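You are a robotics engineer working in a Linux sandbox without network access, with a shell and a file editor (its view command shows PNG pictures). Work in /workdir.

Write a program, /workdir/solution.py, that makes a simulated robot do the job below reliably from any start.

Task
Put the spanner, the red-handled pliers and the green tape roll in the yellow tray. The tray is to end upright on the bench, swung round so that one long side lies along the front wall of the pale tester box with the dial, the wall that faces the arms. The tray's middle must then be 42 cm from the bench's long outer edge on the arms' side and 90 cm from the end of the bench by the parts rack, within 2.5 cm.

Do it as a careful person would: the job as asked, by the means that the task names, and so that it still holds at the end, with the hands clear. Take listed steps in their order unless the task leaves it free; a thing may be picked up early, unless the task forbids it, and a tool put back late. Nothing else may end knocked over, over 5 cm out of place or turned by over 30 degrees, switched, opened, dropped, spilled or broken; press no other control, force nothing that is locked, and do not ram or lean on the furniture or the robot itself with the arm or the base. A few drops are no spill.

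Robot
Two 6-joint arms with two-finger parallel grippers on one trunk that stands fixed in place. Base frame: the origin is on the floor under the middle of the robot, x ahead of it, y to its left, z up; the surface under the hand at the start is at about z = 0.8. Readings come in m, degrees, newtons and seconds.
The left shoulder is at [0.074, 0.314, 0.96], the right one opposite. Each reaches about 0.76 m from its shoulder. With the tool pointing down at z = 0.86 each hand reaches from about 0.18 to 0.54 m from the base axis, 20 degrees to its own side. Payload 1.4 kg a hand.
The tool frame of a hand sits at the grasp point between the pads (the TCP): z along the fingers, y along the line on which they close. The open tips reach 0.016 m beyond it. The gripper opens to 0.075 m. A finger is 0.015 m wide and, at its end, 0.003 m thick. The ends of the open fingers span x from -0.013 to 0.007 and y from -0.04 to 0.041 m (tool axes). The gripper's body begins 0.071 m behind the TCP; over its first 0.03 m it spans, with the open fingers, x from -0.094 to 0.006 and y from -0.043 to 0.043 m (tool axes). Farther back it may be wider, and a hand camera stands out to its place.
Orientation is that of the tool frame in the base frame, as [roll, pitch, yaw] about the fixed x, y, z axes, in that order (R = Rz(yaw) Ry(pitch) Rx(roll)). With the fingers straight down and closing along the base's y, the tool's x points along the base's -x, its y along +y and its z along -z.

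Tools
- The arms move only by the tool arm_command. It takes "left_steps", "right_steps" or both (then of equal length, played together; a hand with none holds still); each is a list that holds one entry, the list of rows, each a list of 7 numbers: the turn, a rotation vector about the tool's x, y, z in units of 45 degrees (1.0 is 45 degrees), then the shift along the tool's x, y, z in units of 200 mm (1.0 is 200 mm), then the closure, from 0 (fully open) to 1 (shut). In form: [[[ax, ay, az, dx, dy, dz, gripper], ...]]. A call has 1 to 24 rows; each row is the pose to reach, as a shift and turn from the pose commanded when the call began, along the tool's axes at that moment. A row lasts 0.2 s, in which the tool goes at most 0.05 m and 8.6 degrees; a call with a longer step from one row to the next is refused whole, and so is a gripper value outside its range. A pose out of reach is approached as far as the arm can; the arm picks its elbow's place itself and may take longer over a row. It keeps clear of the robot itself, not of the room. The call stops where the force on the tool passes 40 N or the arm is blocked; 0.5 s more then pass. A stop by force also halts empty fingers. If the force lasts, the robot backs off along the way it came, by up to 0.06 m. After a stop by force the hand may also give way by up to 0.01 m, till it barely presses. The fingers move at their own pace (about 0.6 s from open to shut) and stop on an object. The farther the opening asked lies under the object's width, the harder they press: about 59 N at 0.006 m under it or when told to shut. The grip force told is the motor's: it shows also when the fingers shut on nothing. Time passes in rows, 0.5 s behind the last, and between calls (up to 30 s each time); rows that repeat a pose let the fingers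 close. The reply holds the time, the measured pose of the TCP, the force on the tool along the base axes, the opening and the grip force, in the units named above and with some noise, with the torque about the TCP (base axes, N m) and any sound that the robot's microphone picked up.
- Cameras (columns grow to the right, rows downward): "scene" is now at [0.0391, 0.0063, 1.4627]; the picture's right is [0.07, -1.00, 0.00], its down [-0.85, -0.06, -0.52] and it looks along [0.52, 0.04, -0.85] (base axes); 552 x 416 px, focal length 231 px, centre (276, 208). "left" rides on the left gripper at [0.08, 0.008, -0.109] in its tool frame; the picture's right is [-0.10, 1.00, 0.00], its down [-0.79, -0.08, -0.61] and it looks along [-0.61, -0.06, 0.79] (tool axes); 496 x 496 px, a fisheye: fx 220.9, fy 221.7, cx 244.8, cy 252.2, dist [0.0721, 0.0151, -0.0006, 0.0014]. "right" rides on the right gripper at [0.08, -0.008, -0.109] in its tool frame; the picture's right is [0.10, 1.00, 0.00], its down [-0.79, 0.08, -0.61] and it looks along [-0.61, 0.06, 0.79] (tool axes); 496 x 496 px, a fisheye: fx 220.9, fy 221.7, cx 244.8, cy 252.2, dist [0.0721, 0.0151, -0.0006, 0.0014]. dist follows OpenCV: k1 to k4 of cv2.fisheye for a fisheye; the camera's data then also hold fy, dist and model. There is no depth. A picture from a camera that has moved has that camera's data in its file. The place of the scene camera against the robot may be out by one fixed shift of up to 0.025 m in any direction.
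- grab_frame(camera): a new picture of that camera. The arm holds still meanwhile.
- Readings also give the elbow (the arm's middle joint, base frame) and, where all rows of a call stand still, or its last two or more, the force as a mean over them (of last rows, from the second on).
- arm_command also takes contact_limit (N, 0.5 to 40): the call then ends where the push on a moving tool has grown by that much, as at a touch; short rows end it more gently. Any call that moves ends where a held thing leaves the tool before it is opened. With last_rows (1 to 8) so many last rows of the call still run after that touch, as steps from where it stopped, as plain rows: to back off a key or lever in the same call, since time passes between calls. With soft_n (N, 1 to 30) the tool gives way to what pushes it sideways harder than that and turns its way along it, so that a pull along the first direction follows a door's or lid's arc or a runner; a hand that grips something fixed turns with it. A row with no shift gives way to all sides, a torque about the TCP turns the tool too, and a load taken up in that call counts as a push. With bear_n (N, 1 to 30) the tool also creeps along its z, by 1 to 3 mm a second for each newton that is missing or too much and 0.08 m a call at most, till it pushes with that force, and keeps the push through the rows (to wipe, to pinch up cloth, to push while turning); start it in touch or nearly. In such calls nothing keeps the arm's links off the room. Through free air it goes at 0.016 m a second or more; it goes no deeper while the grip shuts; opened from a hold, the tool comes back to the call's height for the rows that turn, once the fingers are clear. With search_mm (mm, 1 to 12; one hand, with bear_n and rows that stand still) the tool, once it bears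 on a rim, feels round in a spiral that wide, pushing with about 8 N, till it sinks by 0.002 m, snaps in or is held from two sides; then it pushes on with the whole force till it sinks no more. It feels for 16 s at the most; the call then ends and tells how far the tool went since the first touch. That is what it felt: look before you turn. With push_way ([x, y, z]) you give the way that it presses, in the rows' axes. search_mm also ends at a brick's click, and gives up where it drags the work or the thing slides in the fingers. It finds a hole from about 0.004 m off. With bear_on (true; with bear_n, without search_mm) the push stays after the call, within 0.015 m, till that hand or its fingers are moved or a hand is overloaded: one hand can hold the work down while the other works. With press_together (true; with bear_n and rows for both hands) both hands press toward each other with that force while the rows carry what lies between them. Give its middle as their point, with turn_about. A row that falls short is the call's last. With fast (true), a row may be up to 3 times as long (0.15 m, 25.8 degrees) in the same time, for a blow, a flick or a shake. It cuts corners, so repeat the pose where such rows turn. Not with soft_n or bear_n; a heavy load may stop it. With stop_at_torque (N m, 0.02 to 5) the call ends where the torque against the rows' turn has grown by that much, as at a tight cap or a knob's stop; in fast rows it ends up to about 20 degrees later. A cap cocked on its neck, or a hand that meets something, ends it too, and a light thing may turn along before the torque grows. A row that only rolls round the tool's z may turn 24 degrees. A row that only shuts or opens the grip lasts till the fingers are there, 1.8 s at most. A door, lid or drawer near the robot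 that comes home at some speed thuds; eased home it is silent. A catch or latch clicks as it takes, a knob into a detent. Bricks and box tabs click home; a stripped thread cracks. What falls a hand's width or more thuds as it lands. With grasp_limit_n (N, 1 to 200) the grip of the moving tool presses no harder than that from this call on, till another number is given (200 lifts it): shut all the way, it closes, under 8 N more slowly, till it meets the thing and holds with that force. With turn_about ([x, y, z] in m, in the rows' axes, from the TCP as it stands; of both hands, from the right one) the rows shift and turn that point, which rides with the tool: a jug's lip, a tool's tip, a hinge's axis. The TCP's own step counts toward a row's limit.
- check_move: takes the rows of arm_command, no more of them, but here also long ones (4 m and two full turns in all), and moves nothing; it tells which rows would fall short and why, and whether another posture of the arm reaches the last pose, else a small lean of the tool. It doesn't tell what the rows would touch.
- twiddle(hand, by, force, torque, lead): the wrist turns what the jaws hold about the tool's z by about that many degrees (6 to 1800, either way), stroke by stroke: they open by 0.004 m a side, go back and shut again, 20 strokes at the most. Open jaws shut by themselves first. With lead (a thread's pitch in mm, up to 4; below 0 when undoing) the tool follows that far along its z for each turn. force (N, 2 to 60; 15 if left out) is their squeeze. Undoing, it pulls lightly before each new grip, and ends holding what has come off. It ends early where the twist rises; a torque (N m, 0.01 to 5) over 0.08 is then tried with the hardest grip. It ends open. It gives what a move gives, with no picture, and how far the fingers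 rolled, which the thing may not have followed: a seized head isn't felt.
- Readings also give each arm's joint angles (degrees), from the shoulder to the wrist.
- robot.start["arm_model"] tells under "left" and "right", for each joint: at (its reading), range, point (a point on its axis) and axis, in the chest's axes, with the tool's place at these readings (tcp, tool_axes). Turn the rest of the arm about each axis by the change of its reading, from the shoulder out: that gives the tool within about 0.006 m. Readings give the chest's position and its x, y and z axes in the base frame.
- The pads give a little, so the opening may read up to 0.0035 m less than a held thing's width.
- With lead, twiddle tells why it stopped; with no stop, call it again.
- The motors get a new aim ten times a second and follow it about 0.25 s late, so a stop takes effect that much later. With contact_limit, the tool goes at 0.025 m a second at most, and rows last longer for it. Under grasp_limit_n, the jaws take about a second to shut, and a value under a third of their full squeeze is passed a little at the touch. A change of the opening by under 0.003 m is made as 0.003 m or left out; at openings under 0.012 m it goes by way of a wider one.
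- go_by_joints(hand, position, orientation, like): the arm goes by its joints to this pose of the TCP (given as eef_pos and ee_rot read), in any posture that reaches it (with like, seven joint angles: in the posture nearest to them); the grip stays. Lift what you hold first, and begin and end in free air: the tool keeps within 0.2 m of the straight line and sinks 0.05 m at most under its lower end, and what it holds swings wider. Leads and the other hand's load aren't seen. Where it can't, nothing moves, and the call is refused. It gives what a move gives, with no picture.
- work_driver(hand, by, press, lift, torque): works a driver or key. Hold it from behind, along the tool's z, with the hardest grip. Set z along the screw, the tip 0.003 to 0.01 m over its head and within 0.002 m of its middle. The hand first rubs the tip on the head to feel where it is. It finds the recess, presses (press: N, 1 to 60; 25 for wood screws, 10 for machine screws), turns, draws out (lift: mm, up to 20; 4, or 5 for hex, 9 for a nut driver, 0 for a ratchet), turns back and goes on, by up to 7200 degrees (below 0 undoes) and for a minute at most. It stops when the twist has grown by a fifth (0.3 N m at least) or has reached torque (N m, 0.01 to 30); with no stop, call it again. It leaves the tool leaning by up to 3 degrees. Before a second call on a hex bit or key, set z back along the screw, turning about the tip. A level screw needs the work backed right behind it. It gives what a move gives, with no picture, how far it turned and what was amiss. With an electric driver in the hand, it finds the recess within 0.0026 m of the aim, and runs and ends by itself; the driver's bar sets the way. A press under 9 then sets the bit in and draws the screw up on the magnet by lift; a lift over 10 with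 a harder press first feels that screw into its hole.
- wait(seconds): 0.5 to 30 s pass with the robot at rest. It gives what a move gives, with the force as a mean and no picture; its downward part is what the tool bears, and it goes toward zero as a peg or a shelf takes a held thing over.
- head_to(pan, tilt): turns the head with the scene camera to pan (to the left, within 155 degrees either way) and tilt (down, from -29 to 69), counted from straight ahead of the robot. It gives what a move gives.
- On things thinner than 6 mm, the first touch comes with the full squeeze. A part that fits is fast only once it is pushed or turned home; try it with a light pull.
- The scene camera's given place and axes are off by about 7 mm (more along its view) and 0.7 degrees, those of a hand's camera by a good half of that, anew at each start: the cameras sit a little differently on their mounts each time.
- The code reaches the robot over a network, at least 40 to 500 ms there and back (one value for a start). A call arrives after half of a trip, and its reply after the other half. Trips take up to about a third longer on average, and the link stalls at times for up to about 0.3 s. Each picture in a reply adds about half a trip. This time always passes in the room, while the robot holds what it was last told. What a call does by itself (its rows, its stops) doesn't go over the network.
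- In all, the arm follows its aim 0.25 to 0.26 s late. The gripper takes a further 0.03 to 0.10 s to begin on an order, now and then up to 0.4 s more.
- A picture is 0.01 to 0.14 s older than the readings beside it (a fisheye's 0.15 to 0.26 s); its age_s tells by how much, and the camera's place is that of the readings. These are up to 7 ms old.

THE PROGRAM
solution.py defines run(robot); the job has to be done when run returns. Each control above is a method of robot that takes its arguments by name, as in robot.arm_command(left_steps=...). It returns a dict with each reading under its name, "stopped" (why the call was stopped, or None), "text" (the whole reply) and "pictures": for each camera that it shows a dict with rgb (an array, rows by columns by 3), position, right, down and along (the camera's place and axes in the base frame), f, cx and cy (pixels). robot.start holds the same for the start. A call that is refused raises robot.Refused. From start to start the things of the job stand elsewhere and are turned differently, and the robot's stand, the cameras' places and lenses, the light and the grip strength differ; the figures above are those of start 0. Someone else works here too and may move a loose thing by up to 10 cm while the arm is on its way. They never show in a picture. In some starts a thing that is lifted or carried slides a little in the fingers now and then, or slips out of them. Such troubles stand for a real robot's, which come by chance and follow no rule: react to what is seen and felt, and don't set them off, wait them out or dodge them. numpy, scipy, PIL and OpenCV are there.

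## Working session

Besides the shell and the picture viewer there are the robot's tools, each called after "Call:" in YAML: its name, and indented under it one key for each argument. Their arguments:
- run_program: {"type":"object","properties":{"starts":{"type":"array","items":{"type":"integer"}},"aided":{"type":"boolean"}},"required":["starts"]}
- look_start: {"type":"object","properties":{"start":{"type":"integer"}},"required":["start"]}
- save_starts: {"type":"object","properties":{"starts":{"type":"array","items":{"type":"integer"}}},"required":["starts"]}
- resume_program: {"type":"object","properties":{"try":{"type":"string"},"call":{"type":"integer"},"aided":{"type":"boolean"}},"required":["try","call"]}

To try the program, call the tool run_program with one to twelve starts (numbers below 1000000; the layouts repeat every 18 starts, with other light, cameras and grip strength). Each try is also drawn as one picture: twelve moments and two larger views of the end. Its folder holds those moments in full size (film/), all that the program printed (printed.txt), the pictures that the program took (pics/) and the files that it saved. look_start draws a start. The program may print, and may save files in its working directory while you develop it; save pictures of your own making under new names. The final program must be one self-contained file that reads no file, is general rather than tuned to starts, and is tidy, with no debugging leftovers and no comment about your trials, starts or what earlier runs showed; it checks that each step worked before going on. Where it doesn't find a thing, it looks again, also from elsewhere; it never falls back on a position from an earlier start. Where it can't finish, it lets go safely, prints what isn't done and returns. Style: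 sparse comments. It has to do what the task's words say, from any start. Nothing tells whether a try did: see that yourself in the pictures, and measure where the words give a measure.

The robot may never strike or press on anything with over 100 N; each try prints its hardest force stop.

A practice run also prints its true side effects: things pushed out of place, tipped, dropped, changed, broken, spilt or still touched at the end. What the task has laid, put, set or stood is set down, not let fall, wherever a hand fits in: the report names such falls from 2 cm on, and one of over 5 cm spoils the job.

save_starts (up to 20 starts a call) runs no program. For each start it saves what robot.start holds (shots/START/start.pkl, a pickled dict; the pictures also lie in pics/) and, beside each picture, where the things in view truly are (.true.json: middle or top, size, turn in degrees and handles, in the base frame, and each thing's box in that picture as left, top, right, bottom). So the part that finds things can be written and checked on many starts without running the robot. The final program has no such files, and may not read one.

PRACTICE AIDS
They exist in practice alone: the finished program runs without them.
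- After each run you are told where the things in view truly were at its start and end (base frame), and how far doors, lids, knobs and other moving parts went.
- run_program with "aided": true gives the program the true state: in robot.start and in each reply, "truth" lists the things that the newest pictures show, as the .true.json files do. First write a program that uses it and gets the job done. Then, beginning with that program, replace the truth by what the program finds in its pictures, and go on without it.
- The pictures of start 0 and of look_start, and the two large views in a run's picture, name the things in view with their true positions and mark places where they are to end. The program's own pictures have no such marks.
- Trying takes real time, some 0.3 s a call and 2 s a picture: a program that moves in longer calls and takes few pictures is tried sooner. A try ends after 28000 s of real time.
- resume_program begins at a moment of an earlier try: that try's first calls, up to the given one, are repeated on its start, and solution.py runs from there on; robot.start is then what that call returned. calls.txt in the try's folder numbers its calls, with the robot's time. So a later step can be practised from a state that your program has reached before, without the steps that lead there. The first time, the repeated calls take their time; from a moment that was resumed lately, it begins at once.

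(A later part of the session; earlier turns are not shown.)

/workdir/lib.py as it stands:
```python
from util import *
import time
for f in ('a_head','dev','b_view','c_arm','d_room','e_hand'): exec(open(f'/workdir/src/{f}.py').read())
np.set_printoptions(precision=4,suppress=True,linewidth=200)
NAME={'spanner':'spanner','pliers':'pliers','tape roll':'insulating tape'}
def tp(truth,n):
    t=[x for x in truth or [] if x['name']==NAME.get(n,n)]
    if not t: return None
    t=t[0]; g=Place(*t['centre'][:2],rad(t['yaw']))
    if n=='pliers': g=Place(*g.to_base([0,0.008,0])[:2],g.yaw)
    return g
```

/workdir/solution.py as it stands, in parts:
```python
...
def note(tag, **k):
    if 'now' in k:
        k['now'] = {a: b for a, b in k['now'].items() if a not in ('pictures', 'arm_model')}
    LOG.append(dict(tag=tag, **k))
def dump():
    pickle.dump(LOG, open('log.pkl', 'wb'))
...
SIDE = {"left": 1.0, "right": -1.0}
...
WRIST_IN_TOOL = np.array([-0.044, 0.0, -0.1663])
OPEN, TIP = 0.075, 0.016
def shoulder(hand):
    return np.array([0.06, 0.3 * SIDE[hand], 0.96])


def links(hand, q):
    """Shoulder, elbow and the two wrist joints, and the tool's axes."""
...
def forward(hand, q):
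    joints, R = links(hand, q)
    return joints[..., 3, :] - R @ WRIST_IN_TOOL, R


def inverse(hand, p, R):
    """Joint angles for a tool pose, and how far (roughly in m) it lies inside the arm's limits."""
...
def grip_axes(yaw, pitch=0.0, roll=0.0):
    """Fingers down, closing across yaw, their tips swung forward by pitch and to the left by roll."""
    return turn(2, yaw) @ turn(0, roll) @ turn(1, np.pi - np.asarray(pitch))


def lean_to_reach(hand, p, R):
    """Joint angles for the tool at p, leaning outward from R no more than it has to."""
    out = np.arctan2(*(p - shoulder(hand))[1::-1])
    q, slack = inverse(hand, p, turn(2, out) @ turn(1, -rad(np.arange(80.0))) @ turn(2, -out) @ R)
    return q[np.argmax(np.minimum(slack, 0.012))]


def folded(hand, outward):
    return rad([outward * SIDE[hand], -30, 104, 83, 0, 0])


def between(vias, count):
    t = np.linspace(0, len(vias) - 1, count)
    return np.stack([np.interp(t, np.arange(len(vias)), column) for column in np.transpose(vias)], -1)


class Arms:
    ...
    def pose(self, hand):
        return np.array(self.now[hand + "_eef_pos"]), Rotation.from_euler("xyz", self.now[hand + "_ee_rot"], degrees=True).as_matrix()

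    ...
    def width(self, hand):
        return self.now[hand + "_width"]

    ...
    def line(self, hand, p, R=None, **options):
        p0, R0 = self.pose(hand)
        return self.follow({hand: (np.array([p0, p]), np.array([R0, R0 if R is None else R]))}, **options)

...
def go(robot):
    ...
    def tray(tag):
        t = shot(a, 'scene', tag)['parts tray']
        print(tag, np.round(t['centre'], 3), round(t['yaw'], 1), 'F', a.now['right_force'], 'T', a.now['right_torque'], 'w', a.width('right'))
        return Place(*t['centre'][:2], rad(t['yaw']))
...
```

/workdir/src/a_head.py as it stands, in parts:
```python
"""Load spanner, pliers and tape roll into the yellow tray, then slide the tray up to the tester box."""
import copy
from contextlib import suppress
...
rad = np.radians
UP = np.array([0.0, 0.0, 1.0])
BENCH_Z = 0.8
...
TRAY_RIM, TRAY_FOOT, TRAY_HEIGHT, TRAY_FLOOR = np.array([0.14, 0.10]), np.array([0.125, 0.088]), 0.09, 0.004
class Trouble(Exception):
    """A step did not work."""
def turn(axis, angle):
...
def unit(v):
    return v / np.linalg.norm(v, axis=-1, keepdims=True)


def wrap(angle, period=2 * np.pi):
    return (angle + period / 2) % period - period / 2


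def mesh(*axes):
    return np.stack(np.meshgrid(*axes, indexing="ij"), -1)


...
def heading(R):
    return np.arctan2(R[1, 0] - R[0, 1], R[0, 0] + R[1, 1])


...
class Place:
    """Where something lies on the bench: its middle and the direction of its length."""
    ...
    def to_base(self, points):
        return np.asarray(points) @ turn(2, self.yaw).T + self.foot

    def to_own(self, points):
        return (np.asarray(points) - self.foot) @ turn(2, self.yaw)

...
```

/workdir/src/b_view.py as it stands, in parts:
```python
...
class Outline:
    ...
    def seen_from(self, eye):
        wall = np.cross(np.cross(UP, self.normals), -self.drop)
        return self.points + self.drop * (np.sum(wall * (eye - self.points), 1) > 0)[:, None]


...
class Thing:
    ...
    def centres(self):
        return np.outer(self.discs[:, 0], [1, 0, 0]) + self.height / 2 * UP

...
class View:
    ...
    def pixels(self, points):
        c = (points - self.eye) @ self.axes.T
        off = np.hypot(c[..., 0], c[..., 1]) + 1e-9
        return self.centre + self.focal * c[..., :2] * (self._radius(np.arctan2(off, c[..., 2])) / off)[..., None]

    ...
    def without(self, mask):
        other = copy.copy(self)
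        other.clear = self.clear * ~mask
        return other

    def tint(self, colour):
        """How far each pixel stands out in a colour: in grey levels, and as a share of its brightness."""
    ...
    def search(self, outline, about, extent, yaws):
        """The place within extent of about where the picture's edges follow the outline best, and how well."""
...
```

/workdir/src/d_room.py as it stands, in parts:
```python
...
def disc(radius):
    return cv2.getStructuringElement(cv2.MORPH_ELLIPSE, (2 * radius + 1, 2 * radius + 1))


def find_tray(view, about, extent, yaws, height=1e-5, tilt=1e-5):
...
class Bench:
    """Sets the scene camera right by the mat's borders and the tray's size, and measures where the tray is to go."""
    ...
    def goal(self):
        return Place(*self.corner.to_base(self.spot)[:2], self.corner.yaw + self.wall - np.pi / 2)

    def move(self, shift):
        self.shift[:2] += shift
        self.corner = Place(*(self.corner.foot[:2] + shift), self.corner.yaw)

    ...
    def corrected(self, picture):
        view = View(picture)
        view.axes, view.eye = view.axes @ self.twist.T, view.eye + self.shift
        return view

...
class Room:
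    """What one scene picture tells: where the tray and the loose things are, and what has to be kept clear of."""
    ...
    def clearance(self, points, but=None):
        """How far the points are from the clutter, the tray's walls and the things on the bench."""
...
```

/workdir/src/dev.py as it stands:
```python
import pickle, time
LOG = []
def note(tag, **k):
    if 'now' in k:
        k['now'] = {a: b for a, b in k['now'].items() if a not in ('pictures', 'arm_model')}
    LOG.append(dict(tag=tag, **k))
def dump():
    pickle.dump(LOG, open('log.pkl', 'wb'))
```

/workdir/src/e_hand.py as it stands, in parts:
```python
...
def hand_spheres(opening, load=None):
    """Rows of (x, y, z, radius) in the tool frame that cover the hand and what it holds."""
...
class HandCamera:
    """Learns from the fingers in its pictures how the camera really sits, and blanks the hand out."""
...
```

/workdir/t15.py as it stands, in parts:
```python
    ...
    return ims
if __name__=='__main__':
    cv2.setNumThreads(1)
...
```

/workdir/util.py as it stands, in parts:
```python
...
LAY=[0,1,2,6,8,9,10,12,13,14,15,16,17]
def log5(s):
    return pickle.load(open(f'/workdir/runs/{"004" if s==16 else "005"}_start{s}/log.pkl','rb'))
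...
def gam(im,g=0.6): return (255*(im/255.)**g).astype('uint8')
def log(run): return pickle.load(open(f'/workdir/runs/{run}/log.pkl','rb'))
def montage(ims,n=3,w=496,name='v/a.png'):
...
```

View /workdir/v/a.png

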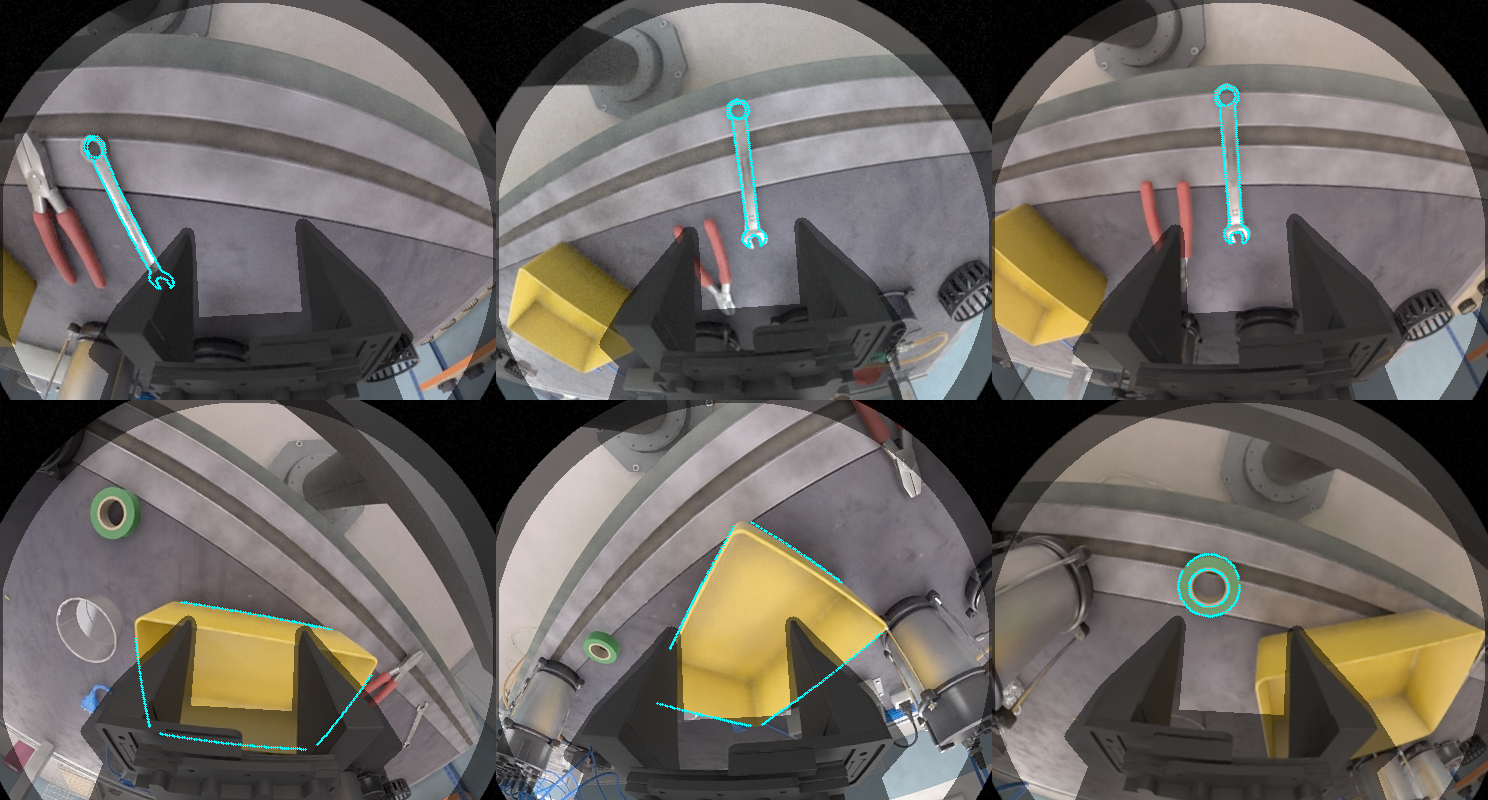

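```bash
cd /workdir; cat > src/f_plan.py <<'E'
# ---------------------------------------------------------------- planning

PAD = np.array([-0.002, 0.0, 0.010])


@dataclass
class Pose:
    hand: str
    p: np.ndarray
    R: np.ndarray
    cost: float = 0.0

    def carried(self, old, new):
        """The same pose relative to a thing that has gone from old to new."""
        return Pose(self.hand, new.to_base(old.to_own(self.p)), turn(2, new.yaw - old.yaw) @ self.R, self.cost)


def lack(value, wanted):
    return (np.maximum(wanted - value, 0) / 0.01)**2


def apply(R, points):
    return points @ np.swapaxes(R, -1, -2)


def room_round(room, hand, p, R, spheres, but=None):
    """The least gap that hand and forearm leave at each pose."""
    joints = links(hand, inverse(hand, p, R)[0])[0]
    arm = between(np.eye(4)[1:], 9) @ joints
    points = np.concatenate([p[..., None, :] + apply(R, spheres[:, :3]), arm], -2)
    return np.min(room.clearance(points, but) - np.r_[spheres[:, 3], np.full(9, 0.04)], -1)


def best_from_above(room, hand, p, R, cost, spheres, but=None):
    """Of these poses, the one that is easiest to reach and to come straight down to."""
    cost = cost + sum(lack(inverse(hand, p + rise * UP, R)[1], 0.02) for rise in (0, 0.03))
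    keep = np.argsort(cost)[:2500]
    p, R = p[keep], R[keep]
    gap = np.min([room_round(room, hand, p + rise * UP, R, spheres, but) for rise in (0, 0.025, 0.05, 0.08)], 0)
    cost = cost[keep] + lack(gap, 0.03)
    k = np.argmin(cost)
    return Pose(hand, p[k], R[k], cost[k])


def load_of(thing, place, grasp):
    return np.c_[(place.to_base(thing.centres()) - grasp.p) @ grasp.R, np.minimum(thing.discs[:, 1], 0.03)]


def plan_grasp(room, thing, place, hands, packed):
    """The grasp that suits both the thing's place and its place in the tray."""
    turns = rad(np.arange(0, 360, 15 if thing is TAPE else 180))
    yaw, roll, rank = mesh(place.yaw + turns, rad([0, 7, -7, 14, -14]), np.arange(len(thing.spots))).reshape(-1, 3).T
    spots = place.to_base(np.outer(np.take(thing.spots, rank.astype(int)), [1, 0, 0]))
    tips = mesh([0.005, -0.013], np.array([-0.5, 0.5]) * thing.width, [TIP]).reshape(-1, 3)
    options = []
    for hand, pitch in itertools.product(hands, rad([-10, 0, 8, 16, 24, 32, 40])):
        R = grip_axes(yaw, pitch, roll)
        p = spots - R @ PAD
        p[:, 2] = place.z - apply(R, tips)[..., 2].min(1)
        cost = 2 * abs(pitch) + (0.5 + 25 * thing.width) * (roll / rad(7))**2 + 0.6 * rank
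        cost += 0.5 * abs(inverse(hand, p, R)[0][:, 5])
        options.append(best_from_above(room, hand, p, R, cost, hand_spheres(thing.opening), thing))
    options = [grasp for grasp in options if grasp.cost < min(other.cost for other in options) + 15]
    return min(options, key=lambda grasp: grasp.cost + plan_release(room, thing, place, grasp, packed).cost)


def plan_release(room, thing, place, grasp, packed):
    """Where in the tray to lay a thing taken from place; packed holds (x, y, radius) of what lies there already."""
    x, y, yaw, lean = mesh(np.arange(-0.08, 0.081, 0.01), np.arange(-0.05, 0.051, 0.0125), rad(np.arange(0, 360, 10)),
                           rad([0, 7, 14, 22])).reshape(-1, 4).T
    discs = np.stack([x, y], 1)[:, None] + thing.discs[:, :1] * np.stack([np.cos(yaw), np.sin(yaw)], 1)[:, None]
    margin = np.min(TRAY_FOOT - abs(discs) - thing.discs[:, 1:], (1, 2))
    overlap = np.sum(np.linalg.norm(discs[:, :, None] - packed[:, :2], axis=-1) < thing.discs[:, 1:] + packed[:, 2], 2)
    cost = lack(margin, 0.025) + 2 * np.mean(overlap > 0, 1) + (lean / rad(9))**2 * (0.4 if thing is TAPE else 1)
    x, y, yaw, lean, cost = (column[margin > 0.008] for column in (x, y, yaw, lean, cost))
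    middle = room.tray.to_base(np.c_[x, y, np.full(len(x), TRAY_FLOOR)])
    out = np.arctan2(*(middle - shoulder(grasp.hand)).T[1::-1])
    change = turn(2, out) @ turn(1, -lean) @ turn(2, room.tray.yaw + yaw - place.yaw - out)
    spheres = hand_spheres(thing.width + 0.015, load_of(thing, place, grasp))
    return best_from_above(room, grasp.hand, middle + change @ (grasp.p - place.foot), change @ grasp.R, cost, spheres, thing)


def plan_route(room, hand, start, goal, spheres, but=None):
    """Joint angles to pass on a short way that keeps clear of everything."""
    def stops(q):
        p, R = forward(hand, q)
        raised = [lean_to_reach(hand, np.array([*p[:2], z]), R) for z in (0.95, 1.0, 1.06, 1.14) if z > p[2]]
        return [q, *raised, folded(hand, np.degrees(q[0]) * SIDE[hand])]

    def cost(vias):
        p, R = forward(hand, between(vias, 37))
        steps = np.linalg.norm(np.diff(p + R @ WRIST_IN_TOOL, axis=0), axis=1) + np.linalg.norm(np.diff(p, axis=0), axis=1)
        lowest = np.min(apply(R, spheres[:, :3])[..., 2] + p[:, 2:], 1) - BENCH_Z
        gap = np.minimum(room_round(room, hand, p, R, spheres, but), lowest)
        return np.sum(steps * (1 + lack(gap[1:], 0.045) + lack(gap[:-1], 0.045)))

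    return min(([start, a, b, goal] for a in stops(start) for b in stops(goal)), key=cost)[1:]


def plan_slide(tray, goal):
    """The tray's way: to a spot straight in front of its goal with room to swing, round, and up to the wall."""
    swing = Place(*goal.to_base([0, -0.18, 0])[:2], goal.yaw)
    off = goal.to_own(tray.foot)
    if abs(off[0]) < 0.03 and abs(wrap(tray.yaw - goal.yaw)) < rad(8):
        return [Place(*goal.to_base([0, min(off[1], -0.02), 0])[:2], goal.yaw), goal]
    return [Place(swing.x, swing.y, tray.yaw), swing, goal]


def plan_wall_grip(room, way):
    """A pinch on the right end wall of the tray that the right hand can keep all the way."""
    along, pitch = mesh(np.arange(-0.06, 0.041, 0.01), rad(np.arange(20, 51, 5))).reshape(-1, 2).T
    slope = np.arctan2(TRAY_RIM[0] - TRAY_FOOT[0], TRAY_HEIGHT)
    height = TRAY_HEIGHT - 0.024
    p = np.c_[np.full(len(along), TRAY_FOOT[0] + height * np.tan(slope) - 0.0015), along, np.full(len(along), height)]
    R = grip_axes(np.pi / 2, pitch, slope)
    cost = lack(TRAY_RIM[1] + along - 0.024 * np.tan(pitch), 0.04)
    cost += sum(lack(inverse("right", stop.to_base(p), turn(2, stop.yaw) @ R)[1], 0.03) for stop in way)
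    return best_from_above(room, "right", room.tray.to_base(p), turn(2, room.tray.yaw) @ R, cost, hand_spheres(OPEN)[-5:])


E
cat > src/g_job.py <<'E'
# ---------------------------------------------------------------- the job

HEAD = {"pan": 12, "tilt": 52}
PARKED = {"left": folded("left", 70), "right": folded("right", 50)}


class Job:
    def __init__(self, robot):
        self.robot, self.arms = robot, Arms(robot)
        self.cameras = {hand: HandCamera() for hand in SIDE}
        self.bench = self.room = None
        self.held = None  # (thing, where it lay, grasp)
        self.packed = {}  # discs that each loaded thing covers, in the tray's frame
        self.tray_placed = False

    # ---- looking

    def picture(self, camera):
        picture = self.robot.grab_frame(camera=camera)["pictures"][camera]
        note("shot", cam=camera, pic=picture, now=self.arms.now)  #D
        return picture

    def hand_view(self, hand):
        self.arms.now = self.robot.wait(seconds=0.5)
        return self.cameras[hand].view(self.picture(hand), *self.arms.pose(hand), self.arms.width(hand))

    def survey(self):
        self.park()
        self.room = Room(self.bench.view(self.picture("scene")))
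        self.room.tray.yaw = self.bench.goal.yaw + wrap(self.room.tray.yaw - self.bench.goal.yaw, np.pi)

    def track_tray(self):
        """Bring the tray's place up to date while an arm hides part of it; returns how far it has gone."""
        old = self.room.tray
        view = self.bench.corrected(self.picture("scene"))
        foot, R = find_tray(view, old, (0.2, 0.2), old.yaw + rad(np.arange(-40, 41, 4)))
        self.room.tray = Place(*foot[:2], old.yaw + wrap(heading(R) - old.yaw, np.pi))
        return self.room.tray.gap(old) + 0.15 * abs(self.room.tray.yaw - old.yaw)

    def look_into_tray(self, hand):
        out = unit((self.room.tray.foot - shoulder(hand)) * [1, 1, 0])
        self.travel(hand, self.room.tray.foot - 0.04 * out + 0.2 * UP, grip_axes(np.arctan2(out[1], out[0])))
        return self.hand_view(hand)

    def calibrate(self):
        """Level the scene camera by the bench, and shift it till it sees the tray where a hand camera does."""
        self.arms.now = self.robot.head_to(**HEAD)
        self.bench = Bench(self.picture("scene"))
        self.survey()
        for _ in range(4):
            tray = self.room.tray
            view, p = self.look_into_tray("left"), self.arms.pose("left")[0]
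            self.park()
            if self.track_tray() < 0.008:
                foot, R = find_tray(view, tray, (0.06, 0.06), tray.yaw + rad(np.arange(-8, 9, 2)), 0.012, 0.05)
                seen = p + Rotation.from_rotvec(np.cross(R[:, 2], UP)).apply(foot - p)
                note("align", shift=seen - tray.foot, raw=foot - tray.foot)  #D
                return self.bench.move((seen - tray.foot)[:2])
        raise Trouble("the tray does not stay still")

    def sight(self, hand, thing, expected):
        """The thing's place as the hand camera sees it."""
        view, p = self.hand_view(hand), self.arms.pose(hand)[0]
        if thing is SPANNER:
            view = view.without(ndimage.binary_dilation(view.tint("red")[1] > 0.3, disc(3)))
        for extent, yaws, least in ((0.025, expected.yaw + rad(np.arange(-12, 13, 2)), 0.72), (0.14, thing.yaws, 0.6)):
            guess, score = view.search(thing.outline, expected, (extent, extent), yaws)
            foot, R, support = view.fit(thing.outline, guess, 0.005, 0.008, 0.03)
            note("sight", name=thing.name, foot=foot, R=R, score=score, support=support, extent=extent, eye=view.eye)  #D
            if score > 0.4 and support > least:
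                return Place(*foot[:2], expected.yaw if thing is TAPE else heading(R), foot[2])
        raise Trouble(f"the {thing.name} is not where it seemed to be")

    # ---- moving

    def fold_up(self):
        """Draw both arms in from their starting poses, the right one by way of the open middle of the bench."""
        goals = {}
        for hand, side in SIDE.items():
            p, R = self.arms.pose(hand)
            up = lean_to_reach(hand, p + 0.08 * UP, R)
            outward = -30 if hand == "right" else np.degrees(up[0])
            goals[hand] = [up, np.r_[rad(outward * side), up[1:]], folded(hand, outward), PARKED[hand]]
        self.check(self.arms.swing(goals))

    @staticmethod
    def check(stopped):
        if stopped:
            raise Trouble(f"a move was stopped: {stopped}")

    def go(self, hand, q, but=None):
        load = load_of(*self.held) if self.held else None
        route = plan_route(self.room, hand, self.arms.joints(hand), q, hand_spheres(self.arms.width(hand), load), but)
        self.check(self.arms.swing({hand: route}))

    def travel(self, hand, p, R, but=None):
        self.go(hand, lean_to_reach(hand, p, R), but)

    def straight(self, hand, p, R, **options):
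        return self.arms.line(hand, *forward(hand, lean_to_reach(hand, p, R)), **options)

    def rise(self, hand, z):
        p, R = self.arms.pose(hand)
        return self.straight(hand, np.array([*p[:2], z]), R, step=0.02) if p[2] < z - 0.01 else None

    def lower(self, pose, by=0.0):
        """Go down to the pose and that much farther, or till the hand touches; returns how far over the pose it is."""
        for _ in range(3):
            before = self.arms.pose(pose.hand)[0][2]
            stopped = self.straight(pose.hand, pose.p - by * UP, pose.R, step=0.008, contact_limit=9)
            z = self.arms.pose(pose.hand)[0][2]
            if not stopped or z < pose.p[2] + 0.006 or before - z < 0.006:
                break
        return z - pose.p[2]

    def park(self):
        for hand, q in PARKED.items():
            if abs(self.arms.joints(hand) - q).max() > rad(12):
                self.rise(hand, BENCH_Z + 0.13)
                self.go(hand, q)

    # ---- loading

    def packing(self):
        return np.vstack([np.zeros((0, 3)), *self.packed.values()])

    def holds(self, hand, thing):
        return 0.5 * thing.width < self.arms.width(hand) < thing.width + 0.012

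    def pick(self, thing):
        place = self.room.places[thing]
        grasp = plan_grasp(self.room, thing, place, SIDE, self.packing())
        hand = grasp.hand
        note("grasp", name=thing.name, grasp=vars(grasp))  #D
        self.arms.grip(hand, thing.opening)
        self.travel(hand, grasp.p + 0.11 * UP, grasp.R, thing)
        for _ in range(8):
            seen = self.sight(hand, thing, place)
            if seen.gap(place) > 0.03 or abs(wrap(seen.yaw - place.yaw)) > rad(15):
                self.check(self.rise(hand, BENCH_Z + 0.12))
                self.track_tray()
                place, grasp = seen, plan_grasp(self.room, thing, seen, [hand], self.packing())
                note("grasp", name=thing.name, grasp=vars(grasp))  #D
                self.travel(hand, grasp.p + 0.11 * UP, grasp.R, thing)
                continue
            place, grasp = seen, grasp.carried(place, seen)
            p, R = self.arms.pose(hand)
            off = (grasp.p - p) @ grasp.R
            if p[2] - grasp.p[2] < 0.05 and np.hypot(*(grasp.p - p)[:2]) < 0.005:
                break
            self.lower(Pose(hand, grasp.p + (thing.height + 0.014) * UP, grasp.R))
        if self.lower(grasp, 0.02) > 0.012:
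            raise Trouble(f"the fingers did not get down beside the {thing.name}")
        self.arms.grip(hand, 0)
        if not self.holds(hand, thing):
            raise Trouble(f"the fingers missed the {thing.name}")
        p, R = self.arms.pose(hand)
        self.held = thing, Place(place.x, place.y, place.yaw), Pose(hand, np.array([*p[:2], grasp.p[2] - place.z + BENCH_Z]), R)
        self.check(self.rise(hand, BENCH_Z + 0.14))

    def put(self):
        thing, place, grasp = self.held
        hand = grasp.hand
        for _ in range(4):
            release = plan_release(self.room, thing, place, grasp, self.packing())
            note("release", name=thing.name, grasp=vars(release))  #D
            self.travel(hand, release.p + 0.13 * UP, release.R, thing)
            self.check(self.straight(hand, release.p + 0.12 * UP, release.R))
            if not self.holds(hand, thing):
                raise Trouble(f"the {thing.name} has slipped out")
            if self.track_tray() < 0.008 and self.lower(release, 0.02) < 0.03:
                load, (p, R) = load_of(*self.held), self.arms.pose(hand)
                self.let_go()
                return np.c_[self.room.tray.to_own(p + load[:, :3] @ R.T)[:, :2], load[:, 3]]
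            self.check(self.rise(hand, BENCH_Z + 0.14))
        raise Trouble(f"the {thing.name} would not go down into the tray")

    def let_go(self):
        hand = self.held[2].hand
        self.arms.grip(hand, self.arms.width(hand) + 0.016)
        self.held = None
        self.rise(hand, BENCH_Z + 0.14)

    def recover(self):
        """Lay back what a hand still holds, and get the hands open and off the bench."""
        if self.held and self.holds(self.held[2].hand, self.held[0]):
            thing, _, grasp = self.held
            self.rise(grasp.hand, BENCH_Z + 0.14)
            with suppress(Trouble):
                self.travel(grasp.hand, grasp.p + 0.11 * UP, grasp.R, thing)
            self.lower(grasp, 0.02)
            self.let_go()
        self.held = None
        for hand in SIDE:
            if self.arms.closure[hand] == 1:
                self.arms.grip(hand, self.arms.width(hand) + 0.03)
            self.rise(hand, BENCH_Z + 0.14)

    def load(self, thing):
        self.pick(thing)
        hand = self.held[2].hand
        discs = self.put()
        self.hand_view(hand)
        self.look_into_tray(hand)
        self.packed[thing] = discs

    # ---- the tray

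    def tray_error(self, target):
        return self.room.tray.gap(target) + 0.15 * abs(wrap(self.room.tray.yaw - target.yaw))

    def slide_tray(self):
        hand = "right"
        self.arms.grip(hand, 0.06)
        for _ in range(4):
            way = plan_slide(self.room.tray, self.bench.goal)
            grip = plan_wall_grip(self.room, way)
            note("wallgrip", grasp=vars(grip))  #D
            self.travel(hand, grip.p + 0.08 * UP, grip.R)
            self.check(self.straight(hand, grip.p + 0.065 * UP, grip.R))
            if self.track_tray() < 0.008:
                break
        else:
            raise Trouble("the tray does not stay still")
        if self.lower(grip) > 0.015 or not 0.001 < self.arms.grip(hand, 0) < 0.009:
            raise Trouble("the fingers missed the tray's wall")
        self.track_tray()
        for target in way:
            for _ in range(8):
                tray = self.room.tray
                if self.tray_error(target) < (0.005 if target is way[-1] else 0.012):
                    break
                share = min(1, 0.07 / self.tray_error(target), 0.7 if target is way[-1] and tray.gap(target) > 0.02 else 1)
                step = Place(*(np.array([tray.x, tray.y, tray.yaw]) * (1 - share) + share * np.array([target.x, target.y, target.yaw])))
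                aim = Pose(hand, *self.arms.pose(hand)).carried(tray, step)
                self.check(self.arms.line(hand, aim.p, aim.R, step=0.008))
                self.track_tray()
                note("slide", step=vars(step), tray=vars(self.room.tray))  #D
                if self.tray_error(step) > 0.03:
                    raise Trouble("the tray does not follow the hand")
        self.recover()

    # ---- all of it

    def work(self):
        self.fold_up()
        self.calibrate()
        tries = Counter()
        while True:
            self.survey()
            self.tray_placed = self.tray_error(self.bench.goal) < 0.012
            todo = [thing for thing in THINGS if thing not in self.packed and tries[thing] < 5]
            if not todo and (self.tray_placed or tries["tray"] == 4):
                return
            tries[todo[0] if todo else "tray"] += 1
            try:
                self.load(todo[0]) if todo else self.slide_tray()
            except Trouble as trouble:
                print(f"Trying again: {trouble}.")
                self.recover()


def run(robot):
    job = Job(robot)
    try:
        job.work()
    except (Trouble, robot.Refused) as trouble:
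        print(f"Giving up: {trouble}.")
        job.recover()
    finally:  #D
        dump()  #D
    for thing in THINGS:
        if thing not in job.packed:
            print(f"Not done: the {thing.name} is not in the tray.")
    if not job.tray_placed:
        print("Not done: the tray is not in its place.")
E
sed -i 's/^import copy$/import copy\nimport itertools\nfrom collections import Counter/' src/a_head.py
cat > build.py <<'E'
import sys,re
final=len(sys.argv)>1
parts=['a_head']+([] if final else ['dev'])+['b_view','c_arm','d_room','e_hand','f_plan','g_job']
s=''.join(open(f'/workdir/src/{p}.py').read() for p in parts)
if final: s=''.join(l for l in s.splitlines(True) if not l.rstrip().endswith('#D'))
open('/workdir/solution.py','w').write(s); compile(s,'s','exec'); print(len(s.splitlines()),'lines')
E
python3 build.py
sed -i "s/'e_hand')/'e_hand','f_plan','g_job')/" lib.py
cat > t16.py <<'E'
from lib import *
from multiprocessing import Pool
def ypr(R):
    M=R@turn(1,-np.pi); y=np.arctan2(-M[0,1],M[1,1]); N=turn(2,-y)@M
    return np.degrees([y,np.arctan2(-N[0,2],N[0,0]),np.arcsin(N[2,1])]).round()
def room(s):
    try: return pickle.load(open(f'v/room{s}.pkl','rb'))
    except Exception: pass
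    e=log5(s)[0]; b=Bench(e['pic']); v=b.view(e['pic']); fo,R=find_tray(v,Place(0.55,0.0),(0.25,0.35),ALL_ROUND[:45])
    b.move(tp(e['truth'],'parts tray').foot[:2]-fo[:2]); r=Room(b.view(e['pic'])); r.tray.yaw=b.goal.yaw+wrap(r.tray.yaw-b.goal.yaw,np.pi)
    r.places={t.name:p for t,p in r.places.items()}
    pickle.dump((b,r),open(f'v/room{s}.pkl','wb')); return b,r
def f(s):
    b,r=room(s); r.places={t:r.places[t.name] for t in THINGS}; packed=np.zeros((0,3)); out=[]; t0=time.time()
    for t in THINGS:
        pl=r.places[t]; g=plan_grasp(r,t,pl,SIDE,packed); rel=plan_release(r,t,pl,g,packed); ld=load_of(t,pl,g)
        gap=min(room_round(r,g.hand,g.p+z*UP,g.R,hand_spheres(t.opening),t) for z in (0,.025,.05,.08))
        gap2=min(room_round(r,g.hand,rel.p+z*UP,rel.R,hand_spheres(t.width+.015,ld),t) for z in (0,.025,.05,.08))
        packed=np.vstack([packed,np.c_[r.tray.to_own(rel.p+ld[:,:3]@rel.R.T)[:,:2],ld[:,3]]]); del r.places[t]
        out.append('%s%s c%.1f g%.0f>%s%s c%.1f g%.0f'%(g.hand[0],ypr(g.R),g.cost,gap*1e3,ypr(rel.R),(r.tray.to_own(rel.p)[:2]*100).round(),rel.cost,gap2*1e3))
    w=plan_wall_grip(r,plan_slide(r.tray,b.goal))
    print(s,(' | '.join(out)+' | %s %s %.1f'%(ypr(w.R),(r.tray.to_own(w.p)[1]*100).round(),w.cost)).replace('. ',' ').replace('.]',']').replace('  ',' '),'%.0fs'%(time.time()-t0),flush=True)
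if __name__=='__main__':
    cv2.setNumThreads(1)
    Pool(2).map(f,LAY)
E
OMP_NUM_THREADS=1 python3 t16.py
```

```text
1041 lines
2 l[-36  8  0] c0.6 g48>[75 8 0][-3 -0] c0.1 g27 | l[-0 16 0] c0.7 g36>[-35 16  0][-0 -0] c1.1 g26 | r[-60 -10  0] c0.9 g27>[105 -10  0][ 7 -1] c0.1 g27 | [25 35 9] -3.0 0.0 5s
0 l[100 -0  0] c0.6 g106>[85 -0 0][-2 -1] c0.1 g26 | l[ 4 24 0] c0.9 g90>[-45 24  0][1 1] c1.0 g25 | r[15 40 0] c1.4 g72>[90 40 0][-3 1] c2.0 g29 | [25 50 9] -3.0 0.0 6s
6 l[48 8 0] c0.5 g43>[75 8 0][-3 -0] c0.1 g27 | l[-0 16 0] c0.7 g40>[-45 16  0][ 1 -1] c0.8 g29 | r[-0 -0 0] c0.0 g30>[115 -0  0][ 3 -0] c2.0 g30 | [25 35 9] -3.0 0.0 5s
1 l[-4 -0 0] c0.2 g81>[84 -0 0][-2 -1] c0.1 g26 | l[16 24 0] c1.0 g78>[-46 24  0][1 1] c1.0 g25 | r[30 40 0] c1.6 g27>[94 44 -6][-5 1] c2.3 g29 | [24 50 9] -3.0 0.0 4s
8 l[112 -0  0] c0.7 g106>[85 0 0][-1 -1] c0.5 g27 | l[-32 24  0] c1.1 g46>[-35 24  0][ 0 -0] c1.7 g20 | r[30 -0 0] c0.3 g27>[-65 -2 14][1 1] c3.1 g30 | [25 50 9] -3.0 0.0 5s
10 l[-52 -0  0] c0.6 g50>[85 -0 0][ 1 -1] c0.1 g27 | l[-8 16 0] c0.7 g53>[-35 16  0][-0 -0] c0.8 g26 | l[-75 32  0] c1.3 g34>[-70 32  0][5 0] c2.0 g33 | [25 50 9] -3.0 0.0 4s
9 l[16 8 0] c0.3 g114>[76 8 0][-3 -0] c0.2 g25 | l[ 4 16 0] c0.7 g30>[-44 16  0][ 1 -1] c0.8 g29 | r[-0 -0 0] c0.0 g39>[116 -0  0][ 1 -0] c2.0 g36 | [26 35 9] -3.0 0.0 4s
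12 l[4 8 0] c0.3 g31>[75 8 0][-3 -0] c0.2 g25 | l[-4 16 0] c0.6 g59>[-35 16  0][-0 -0] c1.1 g26 | r[-75 -10  0] c1.0 g30>[100 -10  0][ 7 -1] c0.1 g27 | [25 35 9] -3.0 0.0 4s
13 l[8 8 0] c0.3 g44>[75 8 0][-3 -0] c0.1 g27 | l[-92 16  0] c2.1 g21>[-45 16  0][ 1 -1] c0.8 g29 | r[ 15 -10  0] c0.5 g31>[-70 -10  0][-5 0] c2.1 g27 | [25 35 9] -3.0 0.0 4s
15 l[-8 -0 0] c0.2 g37>[85 0 0][-1 -1] c0.5 g27 | l[-0 24 0] c0.9 g52>[-45 24  0][1 1] c1.0 g25 | r[ 30 -10  0] c0.9 g24>[-66 -13 14][-1 1] c3.0 g31 | [25 50 9] -3.0 0.0 4s
14 l[88 8 0] c0.9 g94>[74 8 0][-3 -0] c0.1 g27 | l[-4 16 0] c0.7 g28>[-46 16  0][ 1 -1] c0.8 g29 | r[-0 24 0] c1.2 g24>[-56 24  0][ 2 -0] c2.0 g30 | [24 35 9] -3.0 0.0 4s
16 l[12 -0 0] c0.0 g68>[-55  0  0][-1 -2] c0.0 g30 | l[-4 40 -7] c8.7 g6>[-95 40 -7][ 1 -1] c4.2 g16 | l[-60 16  0] c0.6 g31>[-65 16  0][ 3 -0] c2.0 g36 | [25 40 9] -3.0 0.0 4s
17 l[40 8 0] c0.5 g125>[75 8 0][-3 -0] c0.1 g27 | l[-0 32 -7] c4.5 g17>[-35 32 -7][ 1 -0] c2.2 g19 | r[-0 16 0] c1.0 g24>[115 16  0][-3 -0] c2.0 g36 | [25 35 9] -3.0 0.0 4s
```

```bash
cd /workdir; python3 - <<'E'
s=open('src/g_job.py').read()
s=s.replace('''        picture = self.robot.grab_frame(camera=camera)["pictures"][camera]
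        note("shot", cam=camera, pic=picture, now=self.arms.now)  #D
        return picture
''','''        reply = self.robot.grab_frame(camera=camera)
        note("shot", cam=camera, pic=reply["pictures"][camera], now=self.arms.now, truth=reply.get("truth"))  #D
        return reply["pictures"][camera]
''')
open('src/g_job.py','w').write(s)
E
python3 build.py
cat > show.py <<'E'
from lib import *
import sys
def ypr(R):
    M=R@turn(1,-np.pi); y=np.arctan2(-M[0,1],M[1,1]); N=turn(2,-y)@M
    return '(%d %d %d)'%tuple(np.degrees([y,np.arctan2(-N[0,2],N[0,0]),np.arcsin(N[2,1])]).round())
def f3(a): return '['+' '.join('%.3f'%x for x in a)+']'
def show(run,lo=0,hi=9999,moves=True):
    prev=None;T=None;k=-1
    for i,e in enumerate(log(run)):
        t=e['tag']; o=None
        if t=='move':
            n=e['now']
            h=max(SIDE,key=lambda h:(np.abs(np.array(n[h+'_eef_pos'])-prev[h+'_eef_pos']).sum()+abs(n[h+'_width']-prev[h+'_width'])) if prev else 0); prev=n
            x=[l for l in n['text'].split('\n') if any(w in l for w in('reach','sound','hear','left the','slip'))]
            if moves or n['stopped'] or x: o='%.0fs %s n%d %s %s w%.4f F%s %s %s %s'%(n['time_s'],h[0],e['n'],f3(n[h+'_eef_pos']),ypr(Rotation.from_euler('xyz',n[h+'_ee_rot'],degrees=True).as_matrix()),n[h+'_width'],np.round(n[h+'_force']).astype(int).tolist(),'CL' if 'contact_limit' in e['options'] else '',(n['stopped'] or '')[:60],' '.join(x)[:120])
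        elif t=='shot':
            T=e['truth']; k+=1
            if moves: o='shot#%d %s'%(k,e['cam'])
        elif t=='tray':
            g=tp(T,'parts tray')
            if moves or e['support']<0.5: o='tray %s %.0f s%.2f q%.2f'%(f3(e['foot']),np.degrees(heading(e['R'])),e['score'],e['support'])+(' true %s %.0f'%(f3(g.foot[:2]),np.degrees(g.yaw)) if g else '')
        elif t=='scene':
            if e['score']>0.33: o='scene %s %s %.0f s%.2f'%(e['name'],f3(e['place'].foot[:2]),np.degrees(e['place'].yaw),e['score'])
        elif t=='sight':
            g=tp(T,e['name']); o='sight#%d %s %s %.0f s%.2f q%.2f e%.2f'%(k,e['name'],f3(e['foot']),np.degrees(heading(e['R'])),e['score'],e['support'],e['extent'])+(' true %s %.0f'%(f3(g.foot[:2]),np.degrees(g.yaw)) if g else '')
        elif 'grasp' in e:
            g=e['grasp']; o='%s %s %s %s c%.1f'%(t.upper(),g['hand'],f3(g['p']),ypr(g['R']),g['cost'])
        else: o=t+' '+' '.join('%s=%s'%(a,f3(b.values()) if isinstance(b,dict) else f3(b) if isinstance(b,np.ndarray) else b) for a,b in e.items() if a!='tag')
        if o and lo<=i<hi: print(i,o)
def shots(run): return [e for e in log(run) if e['tag']=='shot']
if __name__=='__main__':
    a=sys.argv; show(a[1],int(a[2]) if len(a)>2 else 0,int(a[3]) if len(a)>3 else 9999,len(a)<5)
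E
```

```text
1041 lines
```

Call:
run_program:
  starts: [2]
  aided: true

```text
start 2: the program crashed; ended at 1445 s after 589 calls; force stops 0; side effects: none; picture: runs/008_start2/film.png
truly, at the start (base frame, m): spanner middle [0.43, 0.353, 0.804], turned 143.0 degrees; parts tray middle [0.47, -0.03, 0.845], turned -65.0 degrees; pliers middle [0.38, 0.201, 0.808], turned -2.0 degrees; insulating tape middle [0.407, -0.27, 0.809], turned 43.0 degrees; long bolt middle [0.368, -0.397, 0.893], turned -86.0 degrees; long bolt middle [0.275, -0.404, 0.893], turned -86.0 degrees; finished motor middle [0.325, -0.447, 0.875], turned -86.0 degrees; tub at the bench end middle [0.54, -0.27, 0.821], turned -90.0 degrees; motor cover middle [0.325, -0.447, 0.996], turned -86.0 degrees; long bolt middle [0.573, 0.247, 0.898], turned -90.0 degrees; pump cord middle [0.475, -0.452, 1.021]; long bolt middle [0.573, 0.153, 0.898], turned -90.0 degrees; open motor middle [0.62, 0.38, 0.875], turned -90.0 degrees; waiting motor middle [0.62, 0.2, 0.875], turned -90.0 degrees; motor cover middle [0.62, 0.2, 0.996], turned -90.0 degrees; long bolt middle [0.667, 0.153, 0.898], turned -90.0 degrees
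truly, at the end (base frame, m): spanner middle [0.415, 0.32, 0.804], turned 144.0 degrees; parts tray middle [0.647, -0.043, 0.845], turned -90.0 degrees; pliers middle [0.37, 0.248, 0.808], turned -23.0 degrees; insulating tape middle [0.402, -0.274, 0.809], turned 41.0 degrees; motor cover middle [0.325, -0.447, 0.996], turned -86.0 degrees; long bolt middle [0.275, -0.404, 0.893], turned -86.0 degrees; long bolt middle [0.282, -0.497, 0.893], turned -86.0 degrees; long bolt middle [0.27, -0.538, 0.893], turned -82.0 degrees; motor cover middle [0.323, -0.578, 0.996], turned -82.0 degrees; finished motor middle [0.325, -0.447, 0.875], turned -86.0 degrees; long bolt middle [0.368, -0.397, 0.893], turned -86.0 degrees; long bolt middle [0.283, -0.631, 0.893], turned -82.0 degrees; long bolt middle [0.271, -0.654, 0.893], turned -93.0 degrees; finished motor middle [0.323, -0.578, 0.875], turned -82.0 degrees; pump cord middle [0.475, -0.452, 1.021]; motor cover middle [0.315, -0.703, 0.996], turned -93.0 degrees
Trying again: the spanner would not go down into the tray.
Trying again: the spanner would not go down into the tray.
Trying again: the spanner would not go down into the tray.
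Trying again: the spanner would not go down into the tray.
Trying again: the spanner would not go down into the tray.
Trying again: the pliers would not go down into the tray.
Trying again: the pliers would not go down into the tray.
Trying again: the pliers is not where it seemed to be.
Trying again: the pliers would not go down into the tray.
Trying again: the pliers would not go down into the tray.
Trying again: the tape roll would not go down into the tray.
Trying again: the tape roll would not go down into the tray.
Trying again: the tape roll would not go down into the tray.
Trying again: the tape roll would not go down into the tray.
Trying again: the tape roll would not go down into the tray.
Traceback (most recent call last):
  File "solution.py", line 1036, in run
    dump()  #D
    ~~~~^^
  File "solution.py", line 84, in dump
    pickle.dump(LOG, open('log.pkl', 'wb'))
    ~~~~~~~~~~~^^^^^^^^^^^^^^^^^^^^^^^^^^^^
_pickle.PicklingError: Can't pickle <class '<run_path>.Place'>: import of module '<run_path>' failed
```

View /workdir/runs/008_start2/film.png

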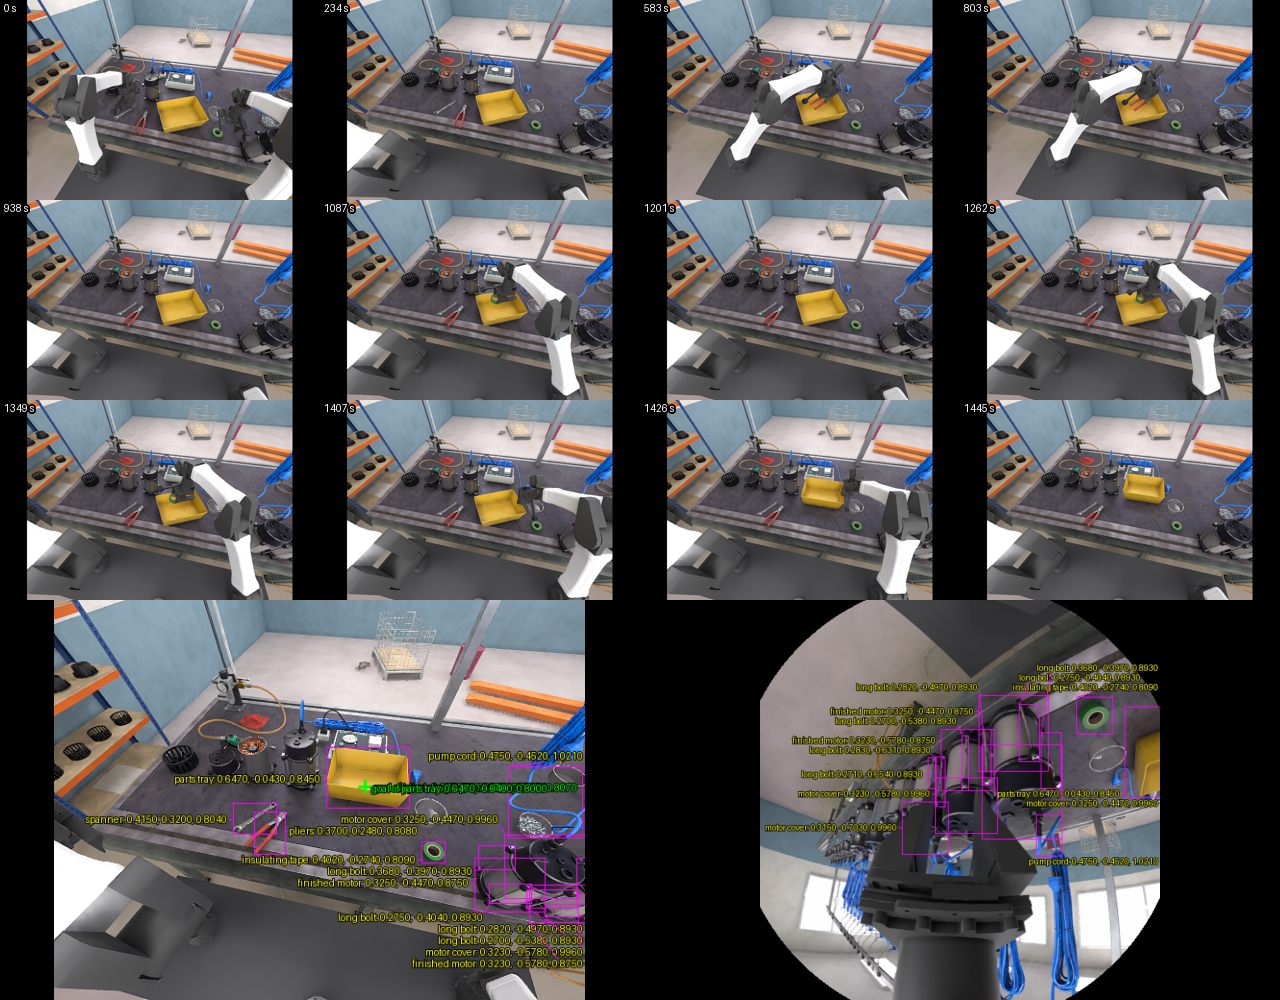

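```bash
cd /workdir; sed -n 1,62p runs/008_start2/calls.txt | awk '{printf "%s %s %s%s; ", $1,$2,$4,$5} END{print ""}'; ls runs/008_start2/pics | head -30 | tr '\n' ' '; du -sh runs; df -h . | tail -1
```

```text
1 5.7 arm_command; 2 8.3 arm_command; 3 9.8 head_to; 4 10.2 grab_frame; 5 12.9 grab_frame; 6 32.5 arm_command; 7 35.4 arm_command; 8 36.8 wait; 9 37.1 grab_frame; 10 43.1 arm_command; 11 46.0 arm_command; 12 46.3 grab_frame; 13 47.2 grab_frame; 14 60.0 arm_command; 15 65.2 arm_command; 16 66.5 wait; 17 67.0 grab_frame; 18 72.2 arm_command; 19 73.6 wait; 20 74.0 grab_frame; 21 77.5 arm_command; 22 79.1 arm_command; 23 81.8 arm_command; 24 87.9 arm_command; 25 89.1 arm_command; 26 90.5 arm_command; 27 90.9 grab_frame; 28 92.6 arm_command; 29 94.2 arm_command; 30 95.4 arm_command; 31 95.8 grab_frame; 32 97.5 arm_command; 33 99.0 arm_command; 34 100.4 arm_command; 35 100.7 grab_frame; 36 102.5 arm_command; 37 104.1 arm_command; 38 105.4 arm_command; 39 105.7 grab_frame; 40 107.4 arm_command; 41 113.2 arm_command; 42 114.9 arm_command; 43 121.0 arm_command; 44 122.7 arm_command; 45 125.3 arm_command; 46 130.7 arm_command; 47 131.1 grab_frame; 48 147.6 arm_command; 49 152.8 arm_command; 50 154.1 wait; 51 154.5 grab_frame; 52 159.8 arm_command; 53 161.1 wait; 54 161.5 grab_frame; 55 165.1 arm_command; 56 166.8 arm_command; 57 169.5 arm_command; 58 175.5 arm_command; 59 179.2 arm_command; 60 180.4 arm_command; 61 180.8 grab_frame; 62 182.7 arm_command; 
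000_left.json 000_left.png 000_right.json 000_right.png 000_scene.json 000_scene.png 005_scene.json 005_scene.png 006_scene.json 006_scene.png 011_left.json 011_left.png 015_scene.json 015_scene.png 016_scene.json 016_scene.png 022_left.json 022_left.png 026_left.json 026_left.png 035_scene.json 035_scene.png 039_scene.json 039_scene.png 043_scene.json 043_scene.png 047_scene.json 047_scene.png 058_scene.json 058_scene.png 321M	runs
/dev/vda        252G  1.9G   80G   3% /
```

```bash
cd /workdir; python3 - <<'E'
s=open('src/dev.py').read()
s=s.replace("    LOG.append(","    k = {a: dict(vars(b)) if type(b).__name__ == 'Place' else b for a, b in k.items()}\n    LOG.append(")
open('src/dev.py','w').write(s)
s=open('show.py').read()
s=s.replace("f3(e['place'].foot[:2]),np.degrees(e['place'].yaw)","f3(list(e['place'].values())[:2]),np.degrees(e['place']['yaw'])")
open('show.py','w').write(s)
E
cat >> lib.py <<'E'
def pic(run,n,cam='scene'):
    d=json.load(open(f'/workdir/runs/{run}/pics/{n:03d}_{cam}.json')); d['rgb']=cv2.imread(f'/workdir/runs/{run}/pics/{n:03d}_{cam}.png')[...,::-1].copy(); return d
def draw(v,o,f,R):
    im=gam(v.rgb); im[v.clear==0]//=2
    for u in v.pixels(f+o.seen_from((v.eye-f)@R)[o.weights>0]@R.T):
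        if abs(u).max()<600: cv2.circle(im,tuple(np.round(u).astype(int)),0,(0,255,255),-1)
    return im
E
cat runs/008_start2/pics/005_scene.json | head -c 600; echo
cat > t17.py <<'E'
from lib import *
run='008_start2'; b=Bench(pic(run,5)); ims=[]
old=Place(0.47,-0.03,rad(-65))
for n in (6,15,16,35,39,43,47):
    v=b.corrected(pic(run,n)); f,R=find_tray(v,old,(0.2,0.2),old.yaw+rad(np.arange(-40,41,4))); print(n,f,np.degrees(heading(R)),LOG[-1]['score'],LOG[-1]['support'],LOG[-1]['guess'])
    ims.append(draw(v,TRAY,f,R)[90:270,220:420])
montage(ims[1:],3,500)
E
python3 t17.py
```

```text
{"position": [0.0474, 0.02, 1.4733], "right": [0.2094, -0.9778, 0.0], "down": [-0.7703, -0.165, -0.616], "along": [0.6024, 0.129, -0.7877], "f": 234.7, "cx": 276.0, "cy": 208.0, "age_s": 0.045}
6 [ 0.4854 -0.0171  0.8   ] -64.69461301183216 0.9718817944796581 1.0 {'x': np.float64(0.482), 'y': np.float64(-0.018), 'yaw': np.float64(-1.1344640137963142), 'z': 0.8}
15 [ 0.4855 -0.0171  0.8   ] -64.67669384586243 0.9719256515023094 1.0 {'x': np.float64(0.482), 'y': np.float64(-0.018), 'yaw': np.float64(-1.1344640137963142), 'z': 0.8}
16 [ 0.4855 -0.0171  0.8   ] -64.66796816407197 0.971778725678066 1.0 {'x': np.float64(0.482), 'y': np.float64(-0.018), 'yaw': np.float64(-1.1344640137963142), 'z': 0.8}
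35 [ 0.4858 -0.0168  0.8   ] -64.53174962756961 0.802117977502211 0.8349056603773585 {'x': np.float64(0.488), 'y': np.float64(-0.018), 'yaw': np.float64(-1.1344640137963142), 'z': 0.8}
39 [ 0.4858 -0.0169  0.8   ] -64.57316145499514 0.7792217806450226 0.7971698113207547 {'x': np.float64(0.482), 'y': np.float64(-0.018), 'yaw': np.float64(-1.1344640137963142), 'z': 0.8}
43 [ 0.4858 -0.0168  0.8   ] -64.58143681174441 0.77693003528523 0.8018867924528302 {'x': np.float64(0.482), 'y': np.float64(-0.018), 'yaw': np.float64(-1.1344640137963142), 'z': 0.8}
47 [ 0.4858 -0.0168  0.8   ] -64.59260456653888 0.7779634103835004 0.7971698113207547 {'x': np.float64(0.482), 'y': np.float64(-0.018), 'yaw': np.float64(-1.1344640137963142), 'z': 0.8}
```

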